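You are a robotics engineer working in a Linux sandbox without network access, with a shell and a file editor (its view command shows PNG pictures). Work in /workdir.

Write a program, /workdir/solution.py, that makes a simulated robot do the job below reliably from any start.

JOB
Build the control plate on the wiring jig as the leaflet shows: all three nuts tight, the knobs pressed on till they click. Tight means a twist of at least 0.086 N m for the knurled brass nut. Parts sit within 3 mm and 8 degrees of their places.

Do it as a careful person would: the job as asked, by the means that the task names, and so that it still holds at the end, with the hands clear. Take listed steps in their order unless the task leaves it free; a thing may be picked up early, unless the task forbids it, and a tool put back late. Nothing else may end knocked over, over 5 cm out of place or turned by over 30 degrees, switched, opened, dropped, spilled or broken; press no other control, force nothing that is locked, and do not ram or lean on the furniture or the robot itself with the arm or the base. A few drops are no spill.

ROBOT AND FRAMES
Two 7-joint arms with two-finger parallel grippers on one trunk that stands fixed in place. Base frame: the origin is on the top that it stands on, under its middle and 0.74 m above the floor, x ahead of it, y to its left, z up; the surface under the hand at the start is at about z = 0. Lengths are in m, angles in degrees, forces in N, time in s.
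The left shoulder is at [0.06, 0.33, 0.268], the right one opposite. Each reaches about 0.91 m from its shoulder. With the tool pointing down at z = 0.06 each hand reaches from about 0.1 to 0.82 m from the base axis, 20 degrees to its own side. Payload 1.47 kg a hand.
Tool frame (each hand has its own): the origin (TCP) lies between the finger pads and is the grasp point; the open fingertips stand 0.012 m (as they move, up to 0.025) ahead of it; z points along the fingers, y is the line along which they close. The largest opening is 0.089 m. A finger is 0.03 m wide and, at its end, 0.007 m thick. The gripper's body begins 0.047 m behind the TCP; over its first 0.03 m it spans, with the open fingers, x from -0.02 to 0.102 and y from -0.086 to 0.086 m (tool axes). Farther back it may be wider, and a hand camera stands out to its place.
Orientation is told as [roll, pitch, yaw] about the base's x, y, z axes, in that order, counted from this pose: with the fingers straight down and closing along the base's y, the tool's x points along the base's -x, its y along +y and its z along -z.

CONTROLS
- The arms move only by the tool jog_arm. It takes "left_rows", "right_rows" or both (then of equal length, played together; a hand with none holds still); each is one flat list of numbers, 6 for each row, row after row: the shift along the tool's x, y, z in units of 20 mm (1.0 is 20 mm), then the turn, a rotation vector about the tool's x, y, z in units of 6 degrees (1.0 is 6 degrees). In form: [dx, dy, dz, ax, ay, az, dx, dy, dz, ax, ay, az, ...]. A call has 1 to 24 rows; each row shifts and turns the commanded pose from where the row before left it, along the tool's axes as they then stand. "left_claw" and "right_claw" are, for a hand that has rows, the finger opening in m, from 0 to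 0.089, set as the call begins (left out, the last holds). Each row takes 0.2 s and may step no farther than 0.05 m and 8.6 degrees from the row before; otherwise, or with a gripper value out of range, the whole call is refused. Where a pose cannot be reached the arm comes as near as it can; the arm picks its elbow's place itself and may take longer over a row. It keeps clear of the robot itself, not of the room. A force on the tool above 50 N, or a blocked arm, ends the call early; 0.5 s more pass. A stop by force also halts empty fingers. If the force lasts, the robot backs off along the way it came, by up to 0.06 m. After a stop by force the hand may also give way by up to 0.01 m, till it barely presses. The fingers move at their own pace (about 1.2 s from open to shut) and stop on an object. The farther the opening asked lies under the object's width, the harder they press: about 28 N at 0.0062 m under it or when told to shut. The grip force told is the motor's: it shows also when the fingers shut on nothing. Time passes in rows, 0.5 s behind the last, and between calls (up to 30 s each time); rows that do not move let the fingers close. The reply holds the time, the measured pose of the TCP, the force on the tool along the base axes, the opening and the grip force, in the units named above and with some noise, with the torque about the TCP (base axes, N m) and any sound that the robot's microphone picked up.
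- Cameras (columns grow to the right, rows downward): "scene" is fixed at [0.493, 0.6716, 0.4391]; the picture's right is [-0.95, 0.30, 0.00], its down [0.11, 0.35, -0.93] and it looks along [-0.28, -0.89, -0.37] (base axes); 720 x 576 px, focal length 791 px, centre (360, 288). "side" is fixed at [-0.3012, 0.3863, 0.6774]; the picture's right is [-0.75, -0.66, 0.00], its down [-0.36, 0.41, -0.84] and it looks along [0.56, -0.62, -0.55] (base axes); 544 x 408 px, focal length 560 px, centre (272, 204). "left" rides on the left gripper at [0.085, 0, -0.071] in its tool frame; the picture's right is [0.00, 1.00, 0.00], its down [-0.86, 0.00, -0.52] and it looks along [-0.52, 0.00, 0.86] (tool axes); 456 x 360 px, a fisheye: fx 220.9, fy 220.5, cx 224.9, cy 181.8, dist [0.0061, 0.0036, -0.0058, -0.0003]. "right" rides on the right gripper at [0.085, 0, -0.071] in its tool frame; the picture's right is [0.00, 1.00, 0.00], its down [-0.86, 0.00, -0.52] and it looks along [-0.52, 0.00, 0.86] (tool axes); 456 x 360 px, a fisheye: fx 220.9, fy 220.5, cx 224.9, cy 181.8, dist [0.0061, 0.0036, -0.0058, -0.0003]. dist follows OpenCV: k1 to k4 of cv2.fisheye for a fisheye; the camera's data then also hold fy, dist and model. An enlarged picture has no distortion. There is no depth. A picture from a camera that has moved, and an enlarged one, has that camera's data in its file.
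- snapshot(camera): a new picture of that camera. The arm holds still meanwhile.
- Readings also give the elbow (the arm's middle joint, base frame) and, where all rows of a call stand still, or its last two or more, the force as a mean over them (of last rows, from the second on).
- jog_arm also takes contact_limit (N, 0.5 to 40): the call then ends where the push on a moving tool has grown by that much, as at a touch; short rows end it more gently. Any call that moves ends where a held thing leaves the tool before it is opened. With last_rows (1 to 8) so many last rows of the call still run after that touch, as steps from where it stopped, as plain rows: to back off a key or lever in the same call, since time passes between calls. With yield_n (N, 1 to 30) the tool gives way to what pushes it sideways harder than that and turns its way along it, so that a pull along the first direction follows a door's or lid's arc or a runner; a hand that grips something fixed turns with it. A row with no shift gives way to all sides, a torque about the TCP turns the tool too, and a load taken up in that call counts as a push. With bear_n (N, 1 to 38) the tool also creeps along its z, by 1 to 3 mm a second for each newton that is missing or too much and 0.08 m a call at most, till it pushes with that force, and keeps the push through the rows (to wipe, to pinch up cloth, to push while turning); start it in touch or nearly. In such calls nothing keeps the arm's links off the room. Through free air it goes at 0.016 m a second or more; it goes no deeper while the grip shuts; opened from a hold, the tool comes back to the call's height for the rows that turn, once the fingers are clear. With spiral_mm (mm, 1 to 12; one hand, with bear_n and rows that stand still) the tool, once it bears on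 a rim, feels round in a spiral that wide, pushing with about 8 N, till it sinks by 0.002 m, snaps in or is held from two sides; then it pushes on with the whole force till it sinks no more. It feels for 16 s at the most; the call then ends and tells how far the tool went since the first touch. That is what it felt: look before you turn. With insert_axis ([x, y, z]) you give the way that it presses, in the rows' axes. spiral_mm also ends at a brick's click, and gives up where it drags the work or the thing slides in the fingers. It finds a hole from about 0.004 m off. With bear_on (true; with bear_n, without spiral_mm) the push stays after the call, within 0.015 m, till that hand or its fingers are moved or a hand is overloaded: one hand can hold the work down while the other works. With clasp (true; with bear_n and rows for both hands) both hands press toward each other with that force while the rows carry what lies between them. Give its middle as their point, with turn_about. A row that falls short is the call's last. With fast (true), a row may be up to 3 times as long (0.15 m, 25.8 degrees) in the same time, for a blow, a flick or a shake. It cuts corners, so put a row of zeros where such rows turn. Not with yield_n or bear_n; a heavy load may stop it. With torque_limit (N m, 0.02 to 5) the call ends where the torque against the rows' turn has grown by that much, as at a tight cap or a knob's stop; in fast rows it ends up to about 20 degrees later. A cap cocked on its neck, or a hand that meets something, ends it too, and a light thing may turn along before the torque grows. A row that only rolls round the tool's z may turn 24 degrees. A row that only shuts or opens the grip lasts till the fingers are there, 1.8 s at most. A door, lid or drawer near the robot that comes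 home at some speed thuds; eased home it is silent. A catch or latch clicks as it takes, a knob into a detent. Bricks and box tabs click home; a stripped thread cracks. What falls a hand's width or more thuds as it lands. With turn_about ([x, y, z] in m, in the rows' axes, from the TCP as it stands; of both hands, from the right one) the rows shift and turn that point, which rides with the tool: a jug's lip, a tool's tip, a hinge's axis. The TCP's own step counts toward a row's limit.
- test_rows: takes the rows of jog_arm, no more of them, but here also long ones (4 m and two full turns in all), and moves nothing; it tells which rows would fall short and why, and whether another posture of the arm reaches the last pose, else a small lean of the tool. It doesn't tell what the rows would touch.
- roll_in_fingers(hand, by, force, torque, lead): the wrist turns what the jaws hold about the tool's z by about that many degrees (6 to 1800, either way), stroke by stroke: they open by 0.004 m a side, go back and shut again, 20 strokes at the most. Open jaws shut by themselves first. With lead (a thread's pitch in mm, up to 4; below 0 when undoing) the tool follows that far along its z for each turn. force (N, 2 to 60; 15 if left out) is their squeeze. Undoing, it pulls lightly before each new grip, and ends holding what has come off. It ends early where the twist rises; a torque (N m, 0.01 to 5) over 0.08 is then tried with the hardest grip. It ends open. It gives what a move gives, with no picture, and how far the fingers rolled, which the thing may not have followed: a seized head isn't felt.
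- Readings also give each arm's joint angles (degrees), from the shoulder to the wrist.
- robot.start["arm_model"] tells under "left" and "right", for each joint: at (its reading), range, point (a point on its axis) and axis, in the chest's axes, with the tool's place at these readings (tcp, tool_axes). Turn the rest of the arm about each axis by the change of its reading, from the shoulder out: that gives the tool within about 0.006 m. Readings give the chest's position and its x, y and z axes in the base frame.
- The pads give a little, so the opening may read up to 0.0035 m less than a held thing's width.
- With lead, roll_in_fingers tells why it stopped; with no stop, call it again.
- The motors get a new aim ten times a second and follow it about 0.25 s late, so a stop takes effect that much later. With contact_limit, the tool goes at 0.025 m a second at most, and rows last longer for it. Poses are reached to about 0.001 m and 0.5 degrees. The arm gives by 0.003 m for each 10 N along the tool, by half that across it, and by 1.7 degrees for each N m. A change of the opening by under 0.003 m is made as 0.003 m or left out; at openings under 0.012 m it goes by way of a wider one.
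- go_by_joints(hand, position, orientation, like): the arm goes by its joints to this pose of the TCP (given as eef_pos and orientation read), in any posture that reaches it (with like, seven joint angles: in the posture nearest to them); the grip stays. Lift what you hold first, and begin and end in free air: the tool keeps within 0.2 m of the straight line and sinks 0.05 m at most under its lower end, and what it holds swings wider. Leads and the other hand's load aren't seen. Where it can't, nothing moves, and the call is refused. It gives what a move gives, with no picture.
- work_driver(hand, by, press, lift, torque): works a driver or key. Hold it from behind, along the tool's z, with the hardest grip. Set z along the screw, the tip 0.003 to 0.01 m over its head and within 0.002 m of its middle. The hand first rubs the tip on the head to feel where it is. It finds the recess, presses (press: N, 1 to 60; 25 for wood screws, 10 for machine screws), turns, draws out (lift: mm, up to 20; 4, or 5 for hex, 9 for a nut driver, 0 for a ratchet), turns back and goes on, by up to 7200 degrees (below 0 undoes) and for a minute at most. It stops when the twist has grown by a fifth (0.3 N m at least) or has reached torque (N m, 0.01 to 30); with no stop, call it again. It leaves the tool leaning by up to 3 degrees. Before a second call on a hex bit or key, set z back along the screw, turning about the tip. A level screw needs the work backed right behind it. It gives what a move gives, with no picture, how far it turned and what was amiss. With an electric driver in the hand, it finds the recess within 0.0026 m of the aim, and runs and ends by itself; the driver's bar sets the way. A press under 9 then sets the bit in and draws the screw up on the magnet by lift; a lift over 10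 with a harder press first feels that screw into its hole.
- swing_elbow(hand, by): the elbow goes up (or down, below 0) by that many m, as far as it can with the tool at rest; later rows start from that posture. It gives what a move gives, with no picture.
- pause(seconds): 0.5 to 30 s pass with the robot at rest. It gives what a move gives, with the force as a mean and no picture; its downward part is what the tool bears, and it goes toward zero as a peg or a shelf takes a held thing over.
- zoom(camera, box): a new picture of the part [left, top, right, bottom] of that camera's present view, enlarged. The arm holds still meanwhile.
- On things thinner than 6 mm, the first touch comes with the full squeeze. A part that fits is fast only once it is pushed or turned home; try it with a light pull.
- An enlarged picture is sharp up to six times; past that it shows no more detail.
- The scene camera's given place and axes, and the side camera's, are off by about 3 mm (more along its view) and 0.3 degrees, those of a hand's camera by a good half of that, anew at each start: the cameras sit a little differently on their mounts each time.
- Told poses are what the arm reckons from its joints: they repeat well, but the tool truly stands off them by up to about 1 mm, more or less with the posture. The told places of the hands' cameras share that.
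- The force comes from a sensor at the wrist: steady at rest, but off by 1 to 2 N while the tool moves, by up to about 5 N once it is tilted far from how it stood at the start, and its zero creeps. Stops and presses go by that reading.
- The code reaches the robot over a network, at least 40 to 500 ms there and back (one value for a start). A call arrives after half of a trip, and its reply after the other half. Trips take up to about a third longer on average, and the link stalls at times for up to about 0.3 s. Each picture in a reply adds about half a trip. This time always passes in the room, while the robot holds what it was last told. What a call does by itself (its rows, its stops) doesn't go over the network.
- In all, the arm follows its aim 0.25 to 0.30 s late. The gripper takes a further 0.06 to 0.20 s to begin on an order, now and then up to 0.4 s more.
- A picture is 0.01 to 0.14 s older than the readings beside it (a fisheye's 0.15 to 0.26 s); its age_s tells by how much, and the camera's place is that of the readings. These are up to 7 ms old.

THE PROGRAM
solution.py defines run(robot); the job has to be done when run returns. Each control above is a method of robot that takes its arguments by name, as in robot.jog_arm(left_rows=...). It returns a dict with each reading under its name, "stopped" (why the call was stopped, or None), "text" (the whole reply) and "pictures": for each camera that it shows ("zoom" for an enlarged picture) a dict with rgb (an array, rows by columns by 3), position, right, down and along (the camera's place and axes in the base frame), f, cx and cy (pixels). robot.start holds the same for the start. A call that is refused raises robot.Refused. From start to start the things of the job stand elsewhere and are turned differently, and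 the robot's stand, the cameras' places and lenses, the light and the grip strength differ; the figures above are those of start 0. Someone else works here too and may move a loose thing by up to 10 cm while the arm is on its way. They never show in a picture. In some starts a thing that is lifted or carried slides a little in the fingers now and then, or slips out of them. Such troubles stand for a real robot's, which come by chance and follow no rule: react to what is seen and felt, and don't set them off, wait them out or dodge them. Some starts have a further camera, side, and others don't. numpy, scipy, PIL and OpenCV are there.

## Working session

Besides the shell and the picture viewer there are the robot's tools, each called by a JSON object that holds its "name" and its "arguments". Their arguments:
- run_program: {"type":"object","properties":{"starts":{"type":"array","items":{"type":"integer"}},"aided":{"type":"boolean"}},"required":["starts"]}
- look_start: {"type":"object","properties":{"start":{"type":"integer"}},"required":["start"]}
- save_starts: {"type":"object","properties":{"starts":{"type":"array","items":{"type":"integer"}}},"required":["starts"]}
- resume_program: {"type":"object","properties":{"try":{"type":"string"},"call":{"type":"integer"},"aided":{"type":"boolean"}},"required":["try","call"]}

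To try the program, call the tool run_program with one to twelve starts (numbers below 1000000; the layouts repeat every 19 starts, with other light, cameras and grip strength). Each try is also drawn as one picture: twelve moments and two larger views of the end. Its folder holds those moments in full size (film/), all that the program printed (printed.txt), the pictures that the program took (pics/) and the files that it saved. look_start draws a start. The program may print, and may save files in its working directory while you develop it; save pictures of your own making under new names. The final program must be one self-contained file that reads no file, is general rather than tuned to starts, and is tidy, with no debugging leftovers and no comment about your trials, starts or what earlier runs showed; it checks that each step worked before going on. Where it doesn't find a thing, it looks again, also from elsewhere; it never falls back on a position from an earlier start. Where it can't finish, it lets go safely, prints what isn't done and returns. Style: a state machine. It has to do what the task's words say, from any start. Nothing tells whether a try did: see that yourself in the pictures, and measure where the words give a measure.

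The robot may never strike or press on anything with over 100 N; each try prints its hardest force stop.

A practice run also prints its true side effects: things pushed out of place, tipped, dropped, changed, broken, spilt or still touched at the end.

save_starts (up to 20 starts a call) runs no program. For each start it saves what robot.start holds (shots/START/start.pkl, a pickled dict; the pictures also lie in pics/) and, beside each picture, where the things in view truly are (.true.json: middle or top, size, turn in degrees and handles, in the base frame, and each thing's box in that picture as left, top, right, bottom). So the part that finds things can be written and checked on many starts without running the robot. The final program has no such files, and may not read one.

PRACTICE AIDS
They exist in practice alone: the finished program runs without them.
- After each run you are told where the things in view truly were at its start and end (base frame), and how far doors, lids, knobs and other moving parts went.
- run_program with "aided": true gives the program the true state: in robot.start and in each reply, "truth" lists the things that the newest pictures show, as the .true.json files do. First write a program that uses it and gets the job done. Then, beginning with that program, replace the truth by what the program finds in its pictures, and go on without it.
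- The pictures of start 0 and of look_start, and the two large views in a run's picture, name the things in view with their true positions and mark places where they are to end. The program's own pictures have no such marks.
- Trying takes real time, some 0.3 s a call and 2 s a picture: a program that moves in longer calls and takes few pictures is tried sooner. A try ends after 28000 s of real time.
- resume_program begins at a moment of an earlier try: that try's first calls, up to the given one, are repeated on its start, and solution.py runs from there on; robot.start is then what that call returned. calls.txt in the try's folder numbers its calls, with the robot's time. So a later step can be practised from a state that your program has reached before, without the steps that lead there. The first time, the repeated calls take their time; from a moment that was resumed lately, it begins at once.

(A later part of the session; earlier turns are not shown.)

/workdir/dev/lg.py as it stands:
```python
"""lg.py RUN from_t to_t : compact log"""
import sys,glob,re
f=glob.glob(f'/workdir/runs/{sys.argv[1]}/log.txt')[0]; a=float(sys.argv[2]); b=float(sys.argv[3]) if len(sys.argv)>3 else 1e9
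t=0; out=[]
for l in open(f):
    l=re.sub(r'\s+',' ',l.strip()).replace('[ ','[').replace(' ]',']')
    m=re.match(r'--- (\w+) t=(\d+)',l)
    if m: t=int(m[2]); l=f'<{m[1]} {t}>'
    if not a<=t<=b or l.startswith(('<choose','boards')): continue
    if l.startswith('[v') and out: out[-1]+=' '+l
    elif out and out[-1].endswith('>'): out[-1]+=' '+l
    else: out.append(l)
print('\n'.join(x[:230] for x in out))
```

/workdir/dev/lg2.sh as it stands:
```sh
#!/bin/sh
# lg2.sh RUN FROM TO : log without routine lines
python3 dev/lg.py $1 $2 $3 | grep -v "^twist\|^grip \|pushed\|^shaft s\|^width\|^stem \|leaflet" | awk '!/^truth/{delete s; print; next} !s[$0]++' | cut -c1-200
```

```bash
cd /workdir; dev/lg2.sh 030_start16 60 9999 | grep -v "^knob up\|^nut up\|^plate up\|^seated? pot\|^pot up" | awk '/TROUBLE/{n++} n<9' | head -170
```

```text
<take_stock 67> plate upright [395.7 -37.5 15.2] yaw -4 floor 14.1 s0.92
knob lying [347.7 -405.2 9.3] yaw 62 floor 0.0 s0.76
<approach 67> grasp left pot [242.5 -48.7 38.9] yaw 195 tilt 0 open 19.0 cost 0.7
truth control pot [0.247, -0.045, 0.017] 133.0 tilt 0
look pot upright [241.9 -48.9 7.] moved [-0.6 -0.1 0.] yaw 43 floor 0.0 s0.83 [v001]
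grasp left pot [241.9 -48.9 38.9] yaw 195 tilt 0 open 19.0 cost 0.2
<take 81> at grasp off [0.4 -0.3 0.4]
<fit_pot 93> held [0.8 -0.4 39.2] moved [1.1 -0.4 0.] lean 0.1 yaw 179.9 s0.79 [v002]
lowered to 16.7 touch True off [0. -0.3]
spiral to 16.6 off [-0.6 0.7] None
TROUBLE in fit_pot: the pot does not go into its pocket
<recover 127> <set_down 129> set down at [160.3 -100.2 0.] lean 0 touch True
<approach 139> grasp left pot [160.3 -100.1 38.9] yaw 120 tilt 0 open 19.0 cost 0.1
truth control pot [0.161, -0.105, 0.017] 19.0 tilt 0
look pot upright [158.6 -100.1 7.] moved [-1.7 0.1 -0.] yaw -71 floor 0.0 s0.81 [v003]
grasp left pot [158.6 -100.1 38.9] yaw 105 tilt 0 open 19.0 cost 0.1
<take 143> at grasp off [0.3 -0.2 0.5]
<fit_pot 154> held [-0.3 -0.4 39.3] moved [0.1 -0.4 -0.] lean 0.8 yaw -179.8 s0.79 [v004]
lowered to 12.6 touch True off [0.5 -0.3]
<approach 173> grasp left pot [462.3 51.3 38.9] yaw 210 tilt 0 open 19.0 cost 0.7
truth control pot [0.468, 0.052, 0.017] 97.0 tilt 0
look pot upright [461.4 51.1 7.] moved [-0.9 -0.2 0.] yaw 7 floor 0.0 s0.80 [v006]
grasp left pot [461.4 51.1 38.9] yaw 210 tilt 0 open 19.0 cost 0.2
<take 183> at grasp off [0.1 -0.1 0.3]
<fit_pot 193> held [1. 0.1 39.1] moved [1. 0.1 -0.] lean 0.9 yaw -177.5 s0.85 [v007]
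lowered to 12.9 touch True off [0.1 -0.3]
<approach 211> grasp left pot [252.2 136.1 38.9] yaw 30 tilt 0 open 19.0 cost 0.7
look pot upright [255.2 148.1 7.] moved [3. 12. -0.] yaw 48 floor 0.0 s0.00 [v009]
TROUBLE in approach: the pot is not at [252. 136. 7.]
<recover 215> seated? pot 0 off [-0.3 0.2 -0.] lean 0.8 yaw 0.2 s0.77 [v010]
<survey 227> <take_stock 264> plate upright [395.7 -37.6 15.2] yaw -4 floor 14.1 s0.92
knob lying [348.2 -405.2 9.4] yaw 62 floor 0.0 s0.77
knob inverted [328.7 -184. 9.] yaw 0 floor 0.0 s0.68
truth control pot [0.299, -0.07, 0.03] -90.0 tilt 0
truth control pot [0.186, 0.175, 0.017] -152.0 tilt 0
truth control pot [0.299, -0.025, 0.03] -90.0 tilt 0
<approach 264> grasp left pot [187.9 171. 38.9] yaw 15 tilt 0 open 19.0 cost 0.7
truth control pot [0.186, 0.175, 0.017] -152.0 tilt 0
look pot upright [188. 170.4 7.] moved [0. -0.7 0.] yaw 118 floor 0.0 s0.84 [v013]
grasp left pot [188. 170.4 38.9] yaw 15 tilt 0 open 19.0 cost 0.7
<take 275> at grasp off [-0.1 -0.6 -0.]
<fit_pot 285> held [-0.6 0.4 38.9] moved [-0.2 0.4 0.] lean 0.7 yaw -178.5 s0.86 [v014]
lowered to 14.0 touch True off [-0.3 -0.4]
<approach 303> grasp left plate [395.7 -37.6 37.5] yaw 86 tilt 0 open 44.0 cost 0.0
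truth control plate [0.397, -0.038, 0.015] -94.0 tilt 0
truth plate rest [0.397, -0.037, 0.007] -94.0 tilt 0
look plate upright [395.8 -37.5 15.2] moved [0.1 0.1 -0.] yaw -4 floor 14.1 s0.81 [v016]
grasp left plate [395.8 -37.5 37.5] yaw 86 tilt 0 open 44.0 cost 0.0
<take 307> at grasp off [0.3 -0. -0.1]
<fit_plate 317> held [0.1 0.7 22.9] moved [0. 0.7 -0.3] lean 0.3 yaw -0.7 s0.69 [v017]
lowered to 39.9 touch False off [0.5 0.7]
lowered to 27.4 touch True off [-0.3 0.2]
seated? plate 0 off [-0.3 0.1 -0.] lean 0.0 yaw 0.4 s0.83 [v018]
<approach 335> grasp left nut [336. -251. 40.6] yaw 90 tilt 0 open 26.4 cost 5.4
truth knurled brass nut [0.336, -0.25, 0.024] 62.0 tilt 0
truth knurled brass nut [0.38, -0.273, 0.024] 62.0 tilt 0
look nut upright [334.8 -249.6 24.] moved [-1.1 1.4 7.] yaw 0 floor 21.0 s0.89 [v019]
grasp left nut [334.8 -249.6 47.6] yaw 90 tilt 0 open 26.4 cost 0.0
<take 341> at grasp off [0.3 0.2 0.1]
<fit_nut 353> DROP ('nut', 0) at [304.1 -70. 86.] row 6/8
TROUBLE in fit_nut: test drop
<recover 357> shaft s0.36
seated? nut 0 off [-3.7 -6.9 8.6] lean 0.0 yaw -179.8 s0.30 [v020]
seated? nut -1 off [2.1 -6.4 7.9] lean 0.0 yaw -179.8 s0.30 [v021]
seated? nut 1 off [3.1 -5.2 7.9] lean 0.0 yaw -179.8 s0.36 [v022]
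<survey 368> <take_stock 405> knob lying [347.9 -405.4 9.4] yaw 63 floor 0.0 s0.77
truth knurled brass nut [0.306, -0.09, 0.033] 53.0 tilt 0
truth knurled brass nut [0.38, -0.273, 0.024] 62.0 tilt 0
truth knurled brass nut [0.424, -0.296, 0.024] 62.0 tilt 0
<approach 405> grasp left nut [305.4 -90.7 55.7] yaw 75 tilt 0 open 26.4 cost 5.6
truth knurled brass nut [0.306, -0.09, 0.033] 53.0 tilt 0
look nut upright [305.6 -90. 32.] moved [0.2 0.7 0.] yaw 0 floor 29.04842261832449 s0.84 [v023]
grasp left nut [305.6 -90. 55.7] yaw 75 tilt 0 open 26.4 cost 5.4
<take 427> at grasp off [0. -0.2 -0.1]
<fit_nut 441> held [-0.8 0.6 26.5] moved [-0.5 0.6 0.] lean 1.8 yaw 14.9 s0.95 [v024]
lowered to 35.3 touch True off [0.2 -0.4]
<tighten 456> shaft s0.84
seated? nut 0 off [-0.4 -1. 4.1] lean 0.0 yaw -179.8 s0.96 [v026]
seated? nut 0 off [-0.8 -0.9 -0.1] lean 0.0 yaw -179.8 s0.90 [v027]
<approach 551> grasp left nut [379.2 -276.3 40.6] yaw 225 tilt 0 open 26.4 cost 5.5
truth knurled brass nut [0.38, -0.273, 0.024] 62.0 tilt 0
truth knurled brass nut [0.424, -0.296, 0.024] 62.0 tilt 0
look nut upright [378.9 -273.4 24.] moved [-0.3 2.9 7.] yaw 0 floor 21.0 s0.93 [v028]
grasp left nut [378.9 -273.4 47.6] yaw 225 tilt 0 open 26.4 cost 0.0
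<take 556> at grasp off [-0.1 -0. -0.2]
<fit_nut 566> DROP ('nut', -1) at [374.7 -261.1 86.] row 1/22
TROUBLE in fit_nut: test drop
<recover 572> shaft s0.23
seated? nut -1 off [3.8 -2. 9.1] lean 0.0 yaw -179.8 s0.30 [v029]
seated? nut 1 off [3.5 -1.6 8.9] lean 0.0 yaw -179.8 s0.32 [v030]
<survey 581> <take_stock 622> knob lying [348.4 -405.2 9.4] yaw 62 floor 0.0 s0.75
knob inverted [328.9 -184.1 9.] yaw 0 floor 0.0 s0.67
truth knurled brass nut [0.304, -0.071, 0.033] 58.0 tilt 0
truth knurled brass nut [0.397, -0.288, 0.017] 34.0 tilt 180
truth knurled brass nut [0.424, -0.296, 0.024] 62.0 tilt 0
<approach 622> grasp left nut [395.2 -288.5 40.6] yaw 135 tilt 0 open 26.4 cost 5.7
truth knurled brass nut [0.397, -0.288, 0.017] 34.0 tilt 180
truth knurled brass nut [0.424, -0.296, 0.024] 62.0 tilt 0
look nut upright [395.5 -288.6 17.] moved [0.3 -0.1 0.] yaw 0 floor 14.0 s0.93 [v031]
grasp left nut [395.5 -288.6 40.6] yaw 135 tilt 0 open 26.4 cost 5.4
<take 646> at grasp off [0.1 0.5 -0.1]
<fit_nut 658> held [0.5 0.7 26.7] moved [0.3 0.7 -0.] lean 1.0 yaw -45.0 s0.95 [v032]
lowered to 35.7 touch True off [0.2 -0.6]
spiral to 29.3 off [-2.2 1.1] None
<tighten 688> shaft s0.88
seated? nut -1 off [-2.8 -0.3 -1.1] lean 0.0 yaw -179.8 s0.83 [v034]
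seated? nut -1 off [-0.7 -0.9 0.6] lean 0.0 yaw -179.8 s0.95 [v035]
<take_off 861> width 16.3
<set_down 872> set down at [180. -79.8 6.1] lean 180 touch True
<approach 884> grasp left nut [176.3 -66.3 26.9] yaw 105 tilt 60.0 open 26.4 cost 0.0
look nut upright [179.7 -79.5 3.] moved [-0.3 0.3 0.] yaw 0 floor 0.0 s0.89 [v036]
grasp left nut [176.1 -66. 26.9] yaw 105 tilt 60.0 open 26.4 cost 0.0
<take 889> at grasp off [-0.8 0.7 -1.4]
<set_down 904> set down at [179.7 -82.9 10.9] lean 100 touch True
<approach 913> grasp left nut [175.1 -66.1 28.] yaw 105 tilt 60.0 open 26.4 cost 0.0
truth knurled brass nut [0.179, -0.082, 0.008] 14.0 tilt 90
look nut lying [177.9 -80.9 8.1] moved [-1. -0.9 -0.] yaw 116 floor 0.0 s0.91 [v037]
grasp left nut [174.4 -66.9 28.] yaw 104 tilt 60.0 open 26.4 cost 0.0
<take 919> at grasp off [-0.3 0.3 -0.4]
<set_down 932> set down at [178.6 -82. 7.6] lean 10 touch True
<approach 941> grasp left nut [178.4 -81.5 26.6] yaw 105 tilt 0 open 26.4 cost 0.0
truth knurled brass nut [0.178, -0.083, 0.003] 48.0 tilt 0
look nut upright [177.4 -82.7 3.] moved [-1.1 -1.3 0.] yaw 0 floor 0.0 s0.93 [v038]
grasp left nut [177.4 -82.7 26.6] yaw 105 tilt 0 open 26.4 cost 0.0
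<take 944> at grasp off [-0.2 -0.2 0.6]
<fit_nut 954> held [-0.4 0.6 27.2] moved [-0.4 0.6 -0.] lean 1.1 yaw -14.9 s0.96 [v039]
lowered to 33.7 touch True off [0.9 0.3]
<tighten 973> shaft s0.87
seated? nut -1 off [-0.2 -1.1 4.4] lean 0.0 yaw -179.8 s0.98 [v041]
seated? nut -1 off [-1.3 -0.7 -0.1] lean 0.0 yaw -179.8 s0.95 [v042]
<approach 1066> grasp left nut [421.1 -287.6 40.6] yaw 105 tilt 0 open 21.4 cost 11.7
truth knurled brass nut [0.424, -0.296, 0.024] 62.0 tilt 0
look nut upright [423.3 -296.4 24.] moved [-0.8 2.9 7.] yaw 0 floor 21.0 s0.91 [v043]
grasp left nut [423.3 -284.4 47.6] yaw 90 tilt 0 open 21.4 cost 5.0
<take 1074> at grasp off [0.3 -0.2 -0.3]
<fit_nut 1088> DROP ('nut', 1) at [402.8 -256.2 86.] row 1/8
TROUBLE in fit_nut: test drop
<recover 1092> shaft s0.46
seated? nut 1 off [2.3 -4.3 6.4] lean 0.0 yaw -179.8 s0.36 [v044]
<survey 1098> <take_stock 1136> knob lying [347.8 -405.4 9.4] yaw 62 floor 0.0 s0.79
truth knurled brass nut [0.304, -0.071, 0.033] 58.0 tilt 0
truth knurled brass nut [0.304, -0.025, 0.032] 22.0 tilt 0
truth knurled brass nut [0.413, -0.277, 0.017] 47.0 tilt 0
<approach 1136> grasp left nut [414.3 -267.4 40.6] yaw 75 tilt 0 open 26.4 cost 8.1
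truth knurled brass nut [0.413, -0.277, 0.017] 47.0 tilt 0
look nut upright [412. -276.9 17.] moved [0.3 0.2 0.] yaw 0 floor 14.0 s0.93 [v045]
grasp left nut [412. -268.9 40.6] yaw 90 tilt 0 open 26.4 cost 7.8
<take 1158> at grasp off [-0.2 0.5 -0.6]
<fit_nut 1169> held [7.9 0.7 26.] moved [-0.7 0.7 -0.] lean 1.1 yaw -0.0 s0.97 [v046]
lowered to 33.9 touch True off [-0.5 -0.]
<tighten 1188> shaft s0.87
seated? nut 1 off [-1.6 -0.3 4.1] lean 0.0 yaw -179.8 s0.95 [v048]
seated? nut 1 off [-2.1 -0.8 0.1] lean 0.0 yaw -179.8 s0.91 [v049]
<straighten 1280> seated? plate 0 off [-2.3 -0. -0.] lean 0.2 yaw 1.2 s0.85 [v050]
seated? plate 0 off [-1. 0.2 -0.] lean 0.1 yaw 0.1 s0.85 [v051]
<approach 1311> grasp left knob [271. -188.4 30.] yaw 75 tilt 0 open 28.7 cost 2.0
truth black dome knob [0.33, -0.184, 0.009] -59.0 tilt 0
truth black dome knob [0.274, -0.181, 0.009] 86.0 tilt 0
look knob upright [273.4 -180.9 9.] moved [0.3 -0.2 0.] yaw 0 floor 0.0 s0.81 [v052]
grasp left knob [271.3 -188.7 30.] yaw 75 tilt 0 open 28.7 cost 2.3
<take 1316> at grasp off [0.6 0.2 -0.9]
<fit_knob 1326> DROP ('knob', 0) at [287.7 -129.3 96.] row 3/7
TROUBLE in fit_knob: test drop
<recover 1330> seated? knob 0 off [5.2 -0.2 -0.] lean 0.0 yaw 0.0 s0.32 [v053]
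seated? knob -1 off [4.3 -1.9 0.] lean 0.0 yaw 0.0 s0.30 [v054]
seated? knob 1 off [5. 0. 0.] lean 0.0 yaw 0.0 s0.34 [v055]
<survey 1340> <take_stock 1377> knob upright [295. -97.9 31.] yaw 0 floor 22.0 s0.79
knob lying [348.3 -405.3 9.4] yaw 63 floor 0.0 s0.76
knob inverted [328.8 -184. 9.] yaw 0 floor 0.0 s0.71
knob lying [531.8 293.4 9.4] yaw -164 floor 0.0 s0.35
```

```bash
cd /workdir; dev/lg2.sh 030_start16 1330 1700 | grep -v "^knob up\|^nut up\|^plate up\|^seated? \|^pot up" | head -50; echo ======; dev/lg2.sh 030_start4 60 9999 | grep -v "^knob \|^nut up\|^seated? pot\|^pot up" | awk '/TROUBLE/{n++} n<7' | tail -n +8| grep -v "^look pot\|^grasp left pot\|truth control pot\|^lowered" | head -70
```

```text
<recover 1330> seated? knob 0 off [5.2 -0.2 -0.] lean 0.0 yaw 0.0 s0.32 [v053]
<survey 1340> <take_stock 1377> knob upright [295. -97.9 31.] yaw 0 floor 22.0 s0.79
knob lying [348.3 -405.3 9.4] yaw 63 floor 0.0 s0.76
knob inverted [328.8 -184. 9.] yaw 0 floor 0.0 s0.71
knob lying [531.8 293.4 9.4] yaw -164 floor 0.0 s0.35
pot lying [308.8 -143. 26.] yaw 120 floor 13.0 s0.34
truth black dome knob [0.33, -0.184, 0.009] -59.0 tilt 0
truth black dome knob [0.35, -0.405, 0.009] -28.0 tilt 90
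truth black dome knob [0.296, -0.097, 0.039] 94.0 tilt 0
truth knob board [0.367, -0.298, 0.013] -118.0 tilt 0
<approach 1377> grasp left knob [354.3 -395.2 29.6] yaw 59 tilt 50 open 28.7 cost 2.6
truth black dome knob [0.35, -0.405, 0.009] -28.0 tilt 90
look knob lying [349.6 -405.1 9.3] moved [1.3 0.2 -0.] yaw 66 floor 0.0 s0.84 [v056]
grasp left knob [355.1 -394.7 29.6] yaw 62 tilt 50 open 28.7 cost 2.5
<take 1389> at grasp off [-0.1 -0.2 -0.7]
<set_down 1398> set down at [181.4 -84. 3.] lean 20 touch True
<approach 1409> grasp left knob [179.9 -81.4 30.] yaw 120 tilt 0 open 28.7 cost 0.0
truth black dome knob [0.182, -0.086, 0.009] 10.0 tilt 0
look knob upright [180.8 -86.3 9.] moved [1. -5. 0.] yaw 0 floor 0.0 s0.82 [v057]
grasp left knob [180.8 -86.3 30.] yaw 120 tilt 0 open 28.7 cost 0.0
<take 1414> at grasp off [0.7 0. 0.]
<fit_knob 1424> held [1.4 0.6 29.9] moved [1.4 0.6 0.] lean 0.6 yaw -30.0 s0.66 [v058]
lowered to 48.1 touch True off [-0.2 -0.5]
spiral to 39.7 off [-1. 0.6] stopped in row 3 (left hand): it sank and bears again, or is held from two sides; the commanded pose is now the measured one
<press 1448> knob top 56.0 []
<approach 1467> grasp left knob [328.8 -192. 30.] yaw 90 tilt 0 open 28.7 cost 12.0
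truth black dome knob [0.33, -0.184, 0.009] -59.0 tilt 0
look knob upright [329. -184. 9.] moved [0.2 -0. 0.] yaw 0 floor 0.0 s0.86 [v062]
grasp left knob [329. -192. 30.] yaw 90 tilt 0 open 28.7 cost 2.0
<take 1472> at grasp off [0.1 -0.2 0.3]
<fit_knob 1481> DROP ('knob', -1) at [329. -192. 96.] row 1/8
TROUBLE in fit_knob: test drop
<recover 1485> seated? knob -1 off [2.8 -3.6 -0.] lean 0.0 yaw 0.0 s0.33 [v063]
<survey 1494> <take_stock 1531> knob lying [253.9 -211.2 9.4] yaw -134 floor 0.0 s0.68
pot lying [308.2 -143.9 26.] yaw 134 floor 13.0 s0.34
truth black dome knob [0.256, -0.211, 0.009] -70.0 tilt 90
truth black dome knob [0.303, -0.07, 0.046] -19.0 tilt 0
truth black dome knob [0.296, -0.096, 0.039] 95.0 tilt 0
truth knob board [0.367, -0.298, 0.013] -118.0 tilt 0
<approach 1531> grasp left knob [256.7 -220.8 30.3] yaw 106 tilt 0 open 28.700000000000003 cost 4.3
truth black dome knob [0.256, -0.211, 0.009] -70.0 tilt 90
look knob lying [254.8 -210.7 9.3] moved [0.8 0.5 -0.] yaw 15 floor 0.0 s0.91 [v065]
grasp left knob [265.7 -206.7 29.6] yaw 20 tilt 50 open 28.7 cost 2.7
truth black dome knob [0.256, -0.211, 0.009] -70.0 tilt 90
look knob lying [255. -211.5 9.3] moved [0.2 -0.8 0.] yaw -132 floor 0.0 s0.59 [v066]
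grasp left knob [258.1 -221. 30.3] yaw 108 tilt 0 open 28.700000000000003 cost 4.2
truth black dome knob [0.256, -0.211, 0.009] -70.0 tilt 90
look knob lying [254.9 -211. 9.3] moved [-0.1 0.5 0.] yaw 13 floor 0.0 s0.87 [v067]
grasp left knob [265.9 -207.2 29.6] yaw 19 tilt 50 open 28.7 cost 2.7
truth black dome knob [0.256, -0.211, 0.009] -70.0 tilt 90
======
TROUBLE in fit_pot: test drop
<recover 102> seated? pot 0 off [0.6 -1.3 0.] lean 0.9 yaw -1.9 s0.29 [v002]
<survey 115> <take_stock 156> plate upright [416.5 -38.5 15.2] yaw -14 floor 14.1 s0.90
<approach 156> grasp left pot [248.8 -67.8 38.9] yaw 0 tilt 0 open 19.0 cost 2.8
<take 166> at grasp off [-0. 0.1 0.5]
<fit_pot 182> held [0.9 -0.2 39.4] moved [0.8 -0.3 -0.] lean 0.6 yaw 179.8 s0.80 [v006]
<approach 201> grasp left pot [150.3 4.4 38.9] yaw 90 tilt 0 open 19.0 cost 0.1
<take 206> at grasp off [0. 0. 0.5]
<fit_pot 216> DROP ('pot', -1) at [284.7 -21.4 94.] row 14/18
TROUBLE in fit_pot: test drop
<recover 222> seated? pot 0 off [0.5 -0.8 0.] lean 0.3 yaw -0.5 s0.82 [v009]
<survey 235> <take_stock 274> plate upright [416.5 -38.5 15.2] yaw -14 floor 14.1 s0.90
<approach 274> grasp left pot [286.3 -21.8 60.9] yaw 225 tilt 0 open 19.0 cost 0.7
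<take 291> at grasp off [-0.2 -0.1 0.4]
<fit_pot 305> held [0.1 -0.9 39.3] moved [-0.1 -0.9 0.] lean 0.8 yaw -179.8 s0.80 [v013]
<approach 329> grasp left pot [273.3 164.3 38.9] yaw 30 tilt 0 open 19.0 cost 0.3
<take 334> at grasp off [0.7 0.1 0.2]
<fit_pot 346> DROP ('pot', 1) at [280.7 95. 94.] row 3/11
TROUBLE in fit_pot: test drop
<recover 350> seated? pot 0 off [0.6 -0.1 -0.] lean 0.3 yaw -0.7 s0.74 [v016]
<survey 362> <take_stock 400> plate upright [416.4 -38.4 15.2] yaw -14 floor 14.1 s0.91
<approach 400> grasp left pot [358.8 127.8 38.9] yaw 255 tilt 0 open 19.0 cost 0.8
<take 416> at grasp off [0.8 -0.4 0.4]
<fit_pot 428> held [0.4 -0.7 39.2] moved [0.3 -0.8 -0.] lean 0.7 yaw -180.0 s0.77 [v020]
<approach 454> grasp left plate [416.4 -38.4 37.5] yaw 76 tilt 0 open 44.0 cost 0.2
truth control plate [0.416, -0.038, 0.015] -104.0 tilt 0
truth plate rest [0.416, -0.038, 0.007] -104.0 tilt 0
look plate upright [416.4 -38.3 15.2] moved [0. 0.1 -0.1] yaw -14 floor 14.1 s0.80 [v022]
grasp left plate [416.4 -38.3 37.5] yaw 76 tilt 0 open 44.0 cost 0.0
<take 461> at grasp off [0.2 -0.5 -0.5]
<fit_plate 471> DROP ('plate', 0) at [305.5 -70.5 84.] row 4/6
TROUBLE in fit_plate: test drop
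<recover 476> seated? pot 0 off [0. 0.2 -0.1] lean 0.1 yaw -0.5 s0.79 [v023]
seated? plate 0 off [-4.2 0.3 -0.] lean 0.1 yaw 2.8 s0.22 [v026]
<survey 490> <take_stock 532> plate upright [334.6 -63.9 15.2] yaw -5 floor 14.1 s0.88
<approach 532> grasp left pot [302.8 -117.2 60.9] yaw 15 tilt 0 open 19.0 cost 0.2
<take 542> at grasp off [-0.1 -0.8 -1.2]
<fit_pot 559> held [0.7 -0.7 37.9] moved [0.7 -0.7 0.] lean 1.6 yaw -179.8 s0.69 [v028]
spiral to 15.9 off [-5.2 1.1] stopped in row 3 (left hand): it sank and bears again, or is held from two sides; the commanded pose is now the measured one
<approach 604> TROUBLE in approach: there is no way to take the plate at [335. -64. 15.]
<recover 604> seated? pot 0 off [-0. 0.3 -0.1] lean 0.1 yaw -0.7 s0.86 [v031]
seated? plate 0 off [-5.2 0.2 0.] lean 0.0 yaw -1.8 s0.17 [v034]
<survey 620> <take_stock 660> plate upright [367.6 -76.5 15.2] yaw -4 floor 14.1 s0.92
truth control plate [0.368, -0.074, 0.001] -94.0 tilt 0
truth plate rest [0.421, -0.039, 0.007] -99.0 tilt 0
<approach 660> TROUBLE in approach: there is no way to take the plate at [368. -77. 15.]
<recover 660> seated? pot 0 off [0.8 -0.3 -0.] lean 0.3 yaw -0.6 s0.73 [v035]
seated? plate 0 off [-5.5 0.1 0.] lean 0.1 yaw -1.8 s0.17 [v038]
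<survey 684> <take_stock 724> plate upright [367.4 -74.3 15.2] yaw -3 floor 14.1 s0.92
truth control plate [0.368, -0.074, 0.001] -94.0 tilt 0
truth plate rest [0.421, -0.039, 0.007] -99.0 tilt 0
```

```bash
cd /workdir; grep -h "left the tool" runs/0[12]*/log.txt runs/030*/log.txt | grep "^move" | sed 's/(left hand): the held thing left the tool; the commanded pose is now the measured one//' | wc -l; for f in runs/0[123]*/log.txt; do grep -h "TROUBLE.*\(left the tool\|do not hold\)" $f | sed "s|^|$(basename $(dirname $f)) |" | cut -c1-110; done | head -40; cat runs/030_start10/*.txt | grep -i "side eff" | head
```

```text
12
022_start1 TROUBLE in fit_nut: the left arm was stopped: stopped in row 6 (left hand): the held thing left the
022_start5 TROUBLE in fit_nut: the left arm was stopped: stopped in row 15 (left hand): the held thing left th
022_start5 TROUBLE in fit_knob: the left arm was stopped: stopped in row 1 (left hand): the held thing left th
025_start11 TROUBLE in fit_nut: the left arm was stopped: stopped in row 6 (left hand): the held thing left th
025_start17 TROUBLE in fit_pot: the left arm was stopped: stopped in row 6 (left hand): the held thing left th
025_start17 TROUBLE in set_down: the fingers do not hold the pot: they are 5.6 mm apart
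025_start17 TROUBLE in set_down: the fingers do not hold the pot: they are 5.6 mm apart
025_start17 TROUBLE in set_down: the fingers do not hold the pot: they are 5.6 mm apart
025_start17 TROUBLE in set_down: the fingers do not hold the pot: they are 5.6 mm apart
025_start17 TROUBLE in set_down: the fingers do not hold the pot: they are 5.6 mm apart
025_start17 TROUBLE in set_down: the fingers do not hold the pot: they are 5.6 mm apart
025_start17 TROUBLE in set_down: the fingers do not hold the pot: they are 5.6 mm apart
025_start17 TROUBLE in set_down: the fingers do not hold the pot: they are 5.6 mm apart
025_start17 TROUBLE in set_down: the fingers do not hold the pot: they are 5.6 mm apart
025_start2 TROUBLE in roll: the left arm was stopped: stopped in row 1 (left hand): the held thing left the to
025_start4 TROUBLE in fit_nut: the left arm was stopped: stopped in row 5 (left hand): the held thing left the
029_start11 TROUBLE in set_down: the left arm was stopped: stopped in row 17 (left hand): the held thing left 
030_start10 TROUBLE in fit_plate: the left arm was stopped: stopped in row 6 (left hand): the held thing left 
030_start18 TROUBLE in fit_pot: the left arm was stopped: stopped in row 18 (left hand): the held thing left t
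030_start18 TROUBLE in fit_pot: the left arm was stopped: stopped in row 7 (left hand): the held thing left th
030_start6 TROUBLE in set_down: the left arm was stopped: stopped in row 23 (left hand): the held thing left t
```

```bash
cd /workdir; dev/lg2.sh 030_start7 60 9999 | grep -v "^knob \|^nut up\|^seated? pot\|^plate up" | awk '/TROUBLE/{n++} n<7' | tail -n 32; echo =====; dev/lg2.sh 030_start6 60 9999 | grep -v "^knob \|^nut up\|^seated? pot\|^plate up" | awk '/TROUBLE/{n++} n<7' | tail -n 50
```

```text
<take 312> at grasp off [-0. -0. 0.6]
<set_down 323> set down at [358.2 24.3 5.7] lean 30 touch True
<approach 335> grasp left pot [359.9 21.2 38.9] yaw 120 tilt 0 open 19.0 cost 0.0
truth control pot [0.357, 0.031, 0.017] 119.0 tilt 0
look pot upright [352.4 28.4 7.] moved [-7.5 7.2 -0.] yaw 144 floor 0.0 s0.74 [v013]
grasp left pot [352.4 28.4 38.9] yaw 30 tilt 0 open 19.0 cost 0.8
truth control pot [0.357, 0.031, 0.017] 119.0 tilt 0
look pot upright [353.7 28.3 7.] moved [1.3 -0.2 0.] yaw 29 floor 0.0 s0.81 [v014]
grasp left pot [353.7 28.3 38.9] yaw 210 tilt 0 open 19.0 cost 0.5
truth control pot [0.357, 0.031, 0.017] 119.0 tilt 0
look pot upright [352.9 27.6 7.] moved [-0.8 -0.6 0.] yaw 29 floor 0.0 s0.82 [v015]
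grasp left pot [352.9 27.6 38.9] yaw 210 tilt 0 open 19.0 cost 0.0
<take 358> at grasp off [0.5 -0.2 0.4]
<fit_pot 369> held [-0.6 -0.4 39.2] moved [-0.4 -0.5 0.] lean 0.7 yaw -180.0 s0.75 [v016]
lowered to 12.6 touch True off [0.2 -0.3]
<approach 396> grasp left pot [180.5 -191.9 38.9] yaw 30 tilt 0 open 19.0 cost 6.1
look pot lying [182.5 -182.5 13.] moved [2. 9.4 6.] yaw -105 floor 0.0 s0.01 [v018]
TROUBLE in approach: the pot is not at [180. -192. 7.]
<recover 401> seated? pot 0 off [-0.3 -0.4 -0.1] lean 0.4 yaw -1.1 s0.74 [v019]
<survey 414> <take_stock 455> plate upright [340.3 -189.9 15.2] yaw -6 floor 14.1 s0.93
pot upright [98. -190.9 7.] yaw -123 floor 0.0 s0.73
truth control pot [0.249, -0.171, 0.03] -91.0 tilt 0
truth control pot [0.249, -0.126, 0.03] -91.0 tilt 0
truth control pot [0.094, -0.195, 0.017] -32.0 tilt 0
<approach 455> grasp left pot [97.8 -191.1 44.6] yaw 225 tilt -22 open 19.0 cost 13.3
truth control pot [0.094, -0.195, 0.017] -32.0 tilt 0
look pot upright [96.8 -191.2 7.] moved [-1.2 -0.3 0.] yaw -121 floor 0.0 s0.79 [v022]
grasp left pot [94.4 -195.3 44.2] yaw 240 tilt -12 open 19.0 cost 12.1
move None [95.7 -194.7 85.8] [94.4 -195.3 86.2] 4
TROUBLE in approach: the left arm was stopped: it fell short
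<recover 491> TROUBLE in recover: the left hand has no way to [255. -171. 108.]
<recover 492> TROUBLE in recover: the left hand has no way to [255. -171. 108.]
=====
pot lying [122.6 1.6 12.1] yaw 60 floor 0.0 s0.70
truth control pot [0.123, 0.011, 0.011] 146.0 tilt 90
truth control pot [0.364, -0.004, 0.017] 34.0 tilt 0
truth control pot [0.305, 0.18, 0.017] -45.0 tilt 0
<approach 188> grasp left pot [135.3 20.9 32.4] yaw 237 tilt 0 open 19.0 cost 1.2
truth control pot [0.123, 0.011, 0.011] 146.0 tilt 90
look pot lying [122.3 1.6 12.1] moved [-0.2 0. -0.] yaw 59 floor 0.0 s0.72 [v006]
grasp left pot [135.4 20.7 32.4] yaw 236 tilt 0 open 19.0 cost 0.6
<take 207> at grasp off [0. -0.3 -0.4]
<set_down 219> set down at [180.3 -76.6 7.2] lean 30 touch True
<approach 233> grasp left pot [180.3 -80.2 38.9] yaw 90 tilt 0 open 19.0 cost 0.0
truth control pot [0.184, -0.07, 0.017] 88.0 tilt 0
look pot upright [180. -69.1 7.] moved [-0.3 11. -0.] yaw -2 floor 0.0 s0.84 [v007]
grasp left pot [180. -69.1 38.9] yaw 90 tilt 0 open 19.0 cost 0.7
<take 239> at grasp off [0.2 -0.5 0.2]
<fit_pot 254> TROUBLE in fit_pot: the left hand has no way to [306. -69. 94.]
<recover 254> <set_down 258> set down at [179.6 -69.1 -0.1] lean 0 touch True
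<approach 266> grasp left pot [179.6 -69.1 38.9] yaw 90 tilt 0 open 19.0 cost 0.7
truth control pot [0.185, -0.07, 0.017] 88.0 tilt 0
look pot upright [180.7 -68.9 7.] moved [1.1 0.2 -0.] yaw -2 floor 0.0 s0.86 [v008]
grasp left pot [180.7 -68.9 38.9] yaw 90 tilt 0 open 19.0 cost 0.7
<take 272> at grasp off [0.2 0.1 0.3]
<fit_pot 287> TROUBLE in fit_pot: the left hand has no way to [306. -69. 94.]
<recover 287> <set_down 290> set down at [180. -68.2 -0.2] lean 0 touch True
<approach 298> grasp left pot [180. -68.2 38.9] yaw 90 tilt 0 open 19.0 cost 0.7
truth control pot [0.185, -0.069, 0.017] 88.0 tilt 0
look pot upright [180.9 -68.3 7.] moved [0.9 -0.1 0.] yaw -2 floor 0.0 s0.86 [v009]
grasp left pot [180.9 -68.3 38.9] yaw 90 tilt 0 open 19.0 cost 0.7
<take 304> at grasp off [0. -0.5 0.3]
<fit_pot 321> TROUBLE in fit_pot: the left hand has no way to [306. -69. 94.]
<recover 321> <set_down 324> set down at [181. -68.1 -0.3] lean 0 touch True
<approach 332> grasp left pot [181. -68.1 38.9] yaw 90 tilt 0 open 19.0 cost 0.7
truth control pot [0.186, -0.069, 0.017] 88.0 tilt 0
look pot upright [181.9 -68.1 7.] moved [0.9 -0. 0.] yaw -3 floor 0.0 s0.87 [v010]
grasp left pot [181.9 -68.1 38.9] yaw 90 tilt 0 open 19.0 cost 0.7
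<take 338> at grasp off [-0. -0.1 0.3]
<fit_pot 352> TROUBLE in fit_pot: the left hand has no way to [306. -69. 94.]
<recover 352> <set_down 356> set down at [182.1 -68.3 0.] lean 0 touch True
<approach 363> grasp left pot [182.1 -68.3 38.9] yaw 90 tilt 0 open 19.0 cost 0.7
truth control pot [0.187, -0.069, 0.017] 87.0 tilt 0
look pot upright [183.3 -68.5 7.] moved [1.2 -0.2 -0.] yaw -3 floor 0.0 s0.84 [v011]
grasp left pot [183.3 -68.5 38.9] yaw 90 tilt 0 open 19.0 cost 0.7
<take 369> at grasp off [0.3 -0.1 0.3]
<fit_pot 383> TROUBLE in fit_pot: the left hand has no way to [306. -69. 94.]
<recover 383> <set_down 386> set down at [183.6 -68.3 0.] lean 0 touch True
<approach 394> grasp left pot [183.6 -68.3 38.9] yaw 90 tilt 0 open 19.0 cost 0.7
truth control pot [0.188, -0.069, 0.017] 87.0 tilt 0
look pot upright [184.5 -68.4 7.] moved [0.9 -0. -0.] yaw -3 floor 0.0 s0.84 [v012]
grasp left pot [184.5 -68.4 38.9] yaw 90 tilt 0 open 19.0 cost 0.7
<take 400> at grasp off [0.2 0.1 0.3]
```

```bash
cd /workdir; cat dev/vv.py dev/raw.py dev/rs.py dev/snap.py dev/off.py dev/ed.py dev/sv.py; ls runs/030_start4 | head -30
```

```text
"""vv.py RUN ids... [-cN] [-sF] : montage of a run's overlays -> view/m1.png"""
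import sys,glob,cv2,numpy as np
run=glob.glob(f'/workdir/runs/{sys.argv[1]}')[0]; cols=3; sc=1.0; ims=[]
for a in sys.argv[2:]:
    if a.startswith('-c'): cols=int(a[2:]); continue
    if a.startswith('-s'): sc=float(a[2:]); continue
    r=run
    if ':' in a: r,a=a.split(':'); r=glob.glob(f'/workdir/runs/{r}')[0]
    f=glob.glob(f'{r}/v{int(a):03d}_*.jpg')[0]; im=cv2.resize(cv2.imread(f),(456,456))
    im=np.clip(255*(im/255.)**0.75,0,255).astype(np.uint8)
    cv2.putText(im,r.split('/')[-1][4:]+' '+f.split('/')[-1][:-4],(4,18),0,.6,(0,255,255),2); ims.append(im)
while len(ims)%cols: ims.append(ims[0]*0)
im=np.vstack([np.hstack(ims[i:i+cols]) for i in range(0,len(ims),cols)])
cv2.imwrite('/workdir/view/m1.png',cv2.resize(im,None,fx=sc,fy=sc,interpolation=cv2.INTER_AREA))
"""raw.py RUN:overlay ... : raw zoom pictures behind the overlays, centre-cropped and brightened"""
import sys; sys.path.insert(0,'/workdir/dev')
from idx import *
ims=[]; cols=3; crop=0; gamma=0.55
for a in sys.argv[1:]:
    if a.startswith('-c'): cols=int(a[2:]); continue
    if a.startswith('-k'): crop=int(a[2:]); continue
    if a.startswith('-g'): gamma=float(a[2:]); continue
    r,n=a.split(':'); z,_=index(r)['views'][int(n)]; im=cv2.imread(z)
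    if crop: im=im[crop:-crop,crop:-crop]
    im=cv2.resize(im,(440,440),interpolation=cv2.INTER_CUBIC); im=np.clip(255*(im/255.)**gamma,0,255).astype(np.uint8)
    cv2.putText(im,a,(4,18),0,.6,(0,0,255),2); ims.append(im)
while len(ims)%cols: ims.append(ims[0]*0)
cv2.imwrite('/workdir/view/m1.png',np.vstack([np.hstack(ims[i:i+cols]) for i in range(0,len(ims),cols)]))
"""rs.py RUN TIME [exp.py] : builds a solution.py that goes on from the snapshot nearest to that time"""
import sys,os; sys.path.insert(0,'/workdir/dev'); import snap
f=snap.find(sys.argv[1],float(sys.argv[2])); t=float(f.split('state_')[1][:-4])
calls=[l.split() for l in open(f'/workdir/runs/{sys.argv[1]}/calls.txt') if l[0].isdigit()]
n=min((c for c in calls if c[3] not in('zoom','test_rows')),key=lambda c:abs(float(c[1])-t))
body=open(sys.argv[3]).read() if len(sys.argv)>3 else 'def go_on(job,state): job.run(getattr(job,state))\n'
open('/workdir/exp/resume.py','w').write(f'\n\n{body}\ndef run(robot):\n    go_on(*snap.load(globals(),robot,{f!r}))\n')
os.system('/workdir/build.sh exp/resume.py'); print('snapshot',t,'call',n)
"""Snapshots of the Job for resume_program (development only)."""
import pickle,gzip,glob
class P(pickle.Pickler):
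    def persistent_id(s,o):
        if o is s.robot: return 'robot'
        return s.names.get(id(o))
class U(pickle.Unpickler):
    def persistent_load(s,n): return s.robot if n=='robot' else s.G[n]
def save(G,job,state):
    pics=job.left.readings.pop('pictures',None); survey,job.last_survey=job.last_survey,None
    with gzip.open(f"state_{job.left.readings['clock']:07.1f}.pkl",'wb',1) as f:
        p=P(f); p.robot=job.robot; p.names={id(v):k for k,v in G.items() if (isinstance(v,type) and v.__module__==G['__name__']) or isinstance(v,(G['Shape'],G['Body']))}
        p.dump((job,state))
    job.last_survey=survey
def load(G,robot,f):
    u=U(gzip.open(f)); u.G=G; u.robot=robot; job,state=u.load()
    if robot is not None: job.left.readings.update({k:v for k,v in robot.start.items() if k!='pictures'})
    job.bench.__dict__.setdefault('spoilt',[]); job.bench.__dict__.setdefault('sought',[])
    return job,state
def find(run,t):
    return min(glob.glob(f'/workdir/runs/{run}/state_*.pkl'),key=lambda f:abs(float(f.split('state_')[1][:-4])-t))
"""Offline helpers (development only)."""
import sys,json,glob,cv2,numpy as np,types
sys.path.insert(0,'/workdir'); sys.path.insert(0,'/workdir/dev')
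from mont import mont
S=types.ModuleType('S'); sys.modules['S']=S
exec(compile(''.join(open(f).read() for f in sorted(glob.glob('/workdir/src/*.py'))),'src','exec'),S.__dict__)
np.set_printoptions(precision=2,suppress=True,linewidth=160)
class FakeArm:
    def __init__(s,opening=89,mount=None): s.opening=opening; s.mount=np.zeros(6) if mount is None else np.array(mount,float); s.name='left'; s.camera_place=np.array([85,0,-69.9]); s.camera_axes=np.array([[0.0, 1.0, 0.0], [-0.8553, 0.0, -0.5183], [-0.5183, 0.0, 0.8553]])
def load(f,arm):
    d=json.load(open(f.replace('.png','.json'))); d['rgb']=cv2.imread(f)[...,::-1].copy(); return S.Picture(d,arm)
def draw(pic,*bodies,others=()):
    im=pic.rgb[...,::-1].copy()
    for b in bodies:
        P,u,n=pic.outline(b,others)
        for a in u: cv2.circle(im,(int(a[0]*16),int(a[1]*16)),14,(0,255,0),-1,cv2.LINE_AA,4)
    return im
def sub(p,*pairs):
    p='/workdir/src/'+p; s=open(p).read()
    for a,b in pairs:
        assert s.count(a)==1,(p,a,s.count(a)); s=s.replace(a,b)
    open(p,'w').write(s)
def between(p,a,b,new):
    p='/workdir/src/'+p; s=open(p).read(); i=s.index(a); j=s.index(b,i) if b else len(s); open(p,'w').write(s[:i]+new+s[j:])
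"""sv.py RUN:first_zoom_index ... : survey mosaics"""
import sys; sys.path.insert(0,'/workdir/dev')
from off import *
def survey(run,i,mount=None):
    F=sorted(glob.glob(glob.glob(f'/workdir/runs/{run}')[0]+'/pics/*_zoom.png'),key=lambda f:int(f.split('/')[-1].split('_')[0])); arm=FakeArm(0,mount)
    M=[m for m,_ in S.survey_poses(False)]
    return S.Survey(list(zip(M,[load(f,arm) for f in F[i:i+len(M)]])))
def mosaic(sv):
    whole=np.zeros(S.MAP_SIZE+(3,),np.float32)
    for p,w,logs,shown in sv.patches(0): whole[w][shown]=np.exp(logs[shown])-10
    return np.clip(255*(np.clip(whole[...,::-1],0,255)/255)**.75,0,255).astype(np.uint8)[::-1,::-1].copy()
if __name__=='__main__':
    ims=[mosaic(survey(a.split(':')[0],int(a.split(':')[1]))) for a in sys.argv[1:]]
    if len(ims)%2 and len(ims)>1: ims.append(ims[0]*0)
    im=np.vstack([np.hstack(ims[i:i+2]) for i in range(0,len(ims),2)]); k=.75 if len(ims)>1 else 1
    cv2.imwrite('view/m1.png',cv2.resize(im,None,fx=k,fy=k,interpolation=cv2.INTER_AREA))
calls.txt
film
film.png
log.txt
pics
printed.txt
solution.py
state_00071.2.pkl
state_00102.1.pkl
state_00155.7.pkl
state_00200.9.pkl
state_00222.5.pkl
state_00273.7.pkl
state_00328.9.pkl
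state_00349.9.pkl
state_00399.9.pkl
state_00454.3.pkl
state_00475.5.pkl
state_00532.2.pkl
state_00604.2.pkl
state_00659.7.pkl
state_00723.6.pkl
state_00789.4.pkl
state_00856.9.pkl
state_00906.2.pkl
state_00971.4.pkl
state_01037.2.pkl
state_01102.7.pkl
state_01154.7.pkl
state_01216.2.pkl
```

```bash
cd /workdir; grep -n -B3 -A12 "^[0-9]* *254\.[0-9]" runs/030_start6/calls.txt | cut -c1-200 | head -40; grep -e "^---" runs/030_start6/log.txt | sed -n 12,28p;  grep -e "^---" runs/030_start7/log.txt | sed -n 30,44p; python3 dev/sv.py 030_start4:0 
```

```text
171-171 249.2 s jog_arm
172-172 251.0 s jog_arm
173-173 252.6 s jog_arm
174:174 254.4 s jog_arm
175:175 254.8 s test_rows
176-176 255.1 s test_rows
177-177 255.4 s test_rows
178-178 255.7 s test_rows
179-179 256.1 s test_rows
180-180 256.3 s test_rows
181-181 258.2 s jog_arm
182-182 258.6 s test_rows
183-183 259.9 s jog_arm
184-184 262.8 s jog_arm
185-185 264.2 s jog_arm
186-186 265.7 s jog_arm
187-187 266.7 s test_rows
--- take_stock t=188 [ 5 14 88]
--- choose t=188 [ 5 14 88]
--- approach t=188 [ 5 14 88]
--- take t=207 [26 10 34]
--- set_down t=219 [27  6 26]
--- choose t=233 [134 -29 -92]
--- approach t=233 [134 -29 -92]
--- take t=239 [ 108 -123  -66]
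--- fit_pot t=254 [ 110 -120  -62]
--- recover t=254 [ 110 -120  -62]
--- set_down t=258 [ 106 -123  -66]
--- choose t=266 [ 109 -121  -63]
--- approach t=266 [ 109 -121  -63]
--- take t=272 [ 106 -122  -66]
--- fit_pot t=287 [ 110 -120  -62]
--- recover t=287 [ 110 -120  -62]
--- set_down t=290 [ 106 -123  -66]
--- fit_pot t=369 [-115  -36   39]
--- choose t=396 [-20   7  46]
--- approach t=396 [-20   7  46]
--- recover t=401 [-20  11  45]
--- survey t=414 [-20  12  53]
--- take_stock t=455 [-34  30  93]
--- choose t=455 [-34  30  93]
--- approach t=455 [-34  30  93]
--- recover t=491 [-11  21  30]
--- recover t=492 [-11  21  30]
--- recover t=494 [-11  21  30]
--- recover t=496 [-11  21  30]
--- recover t=498 [-11  21  30]
--- recover t=500 [-11  21  30]
--- recover t=502 [-11  21  30]
```

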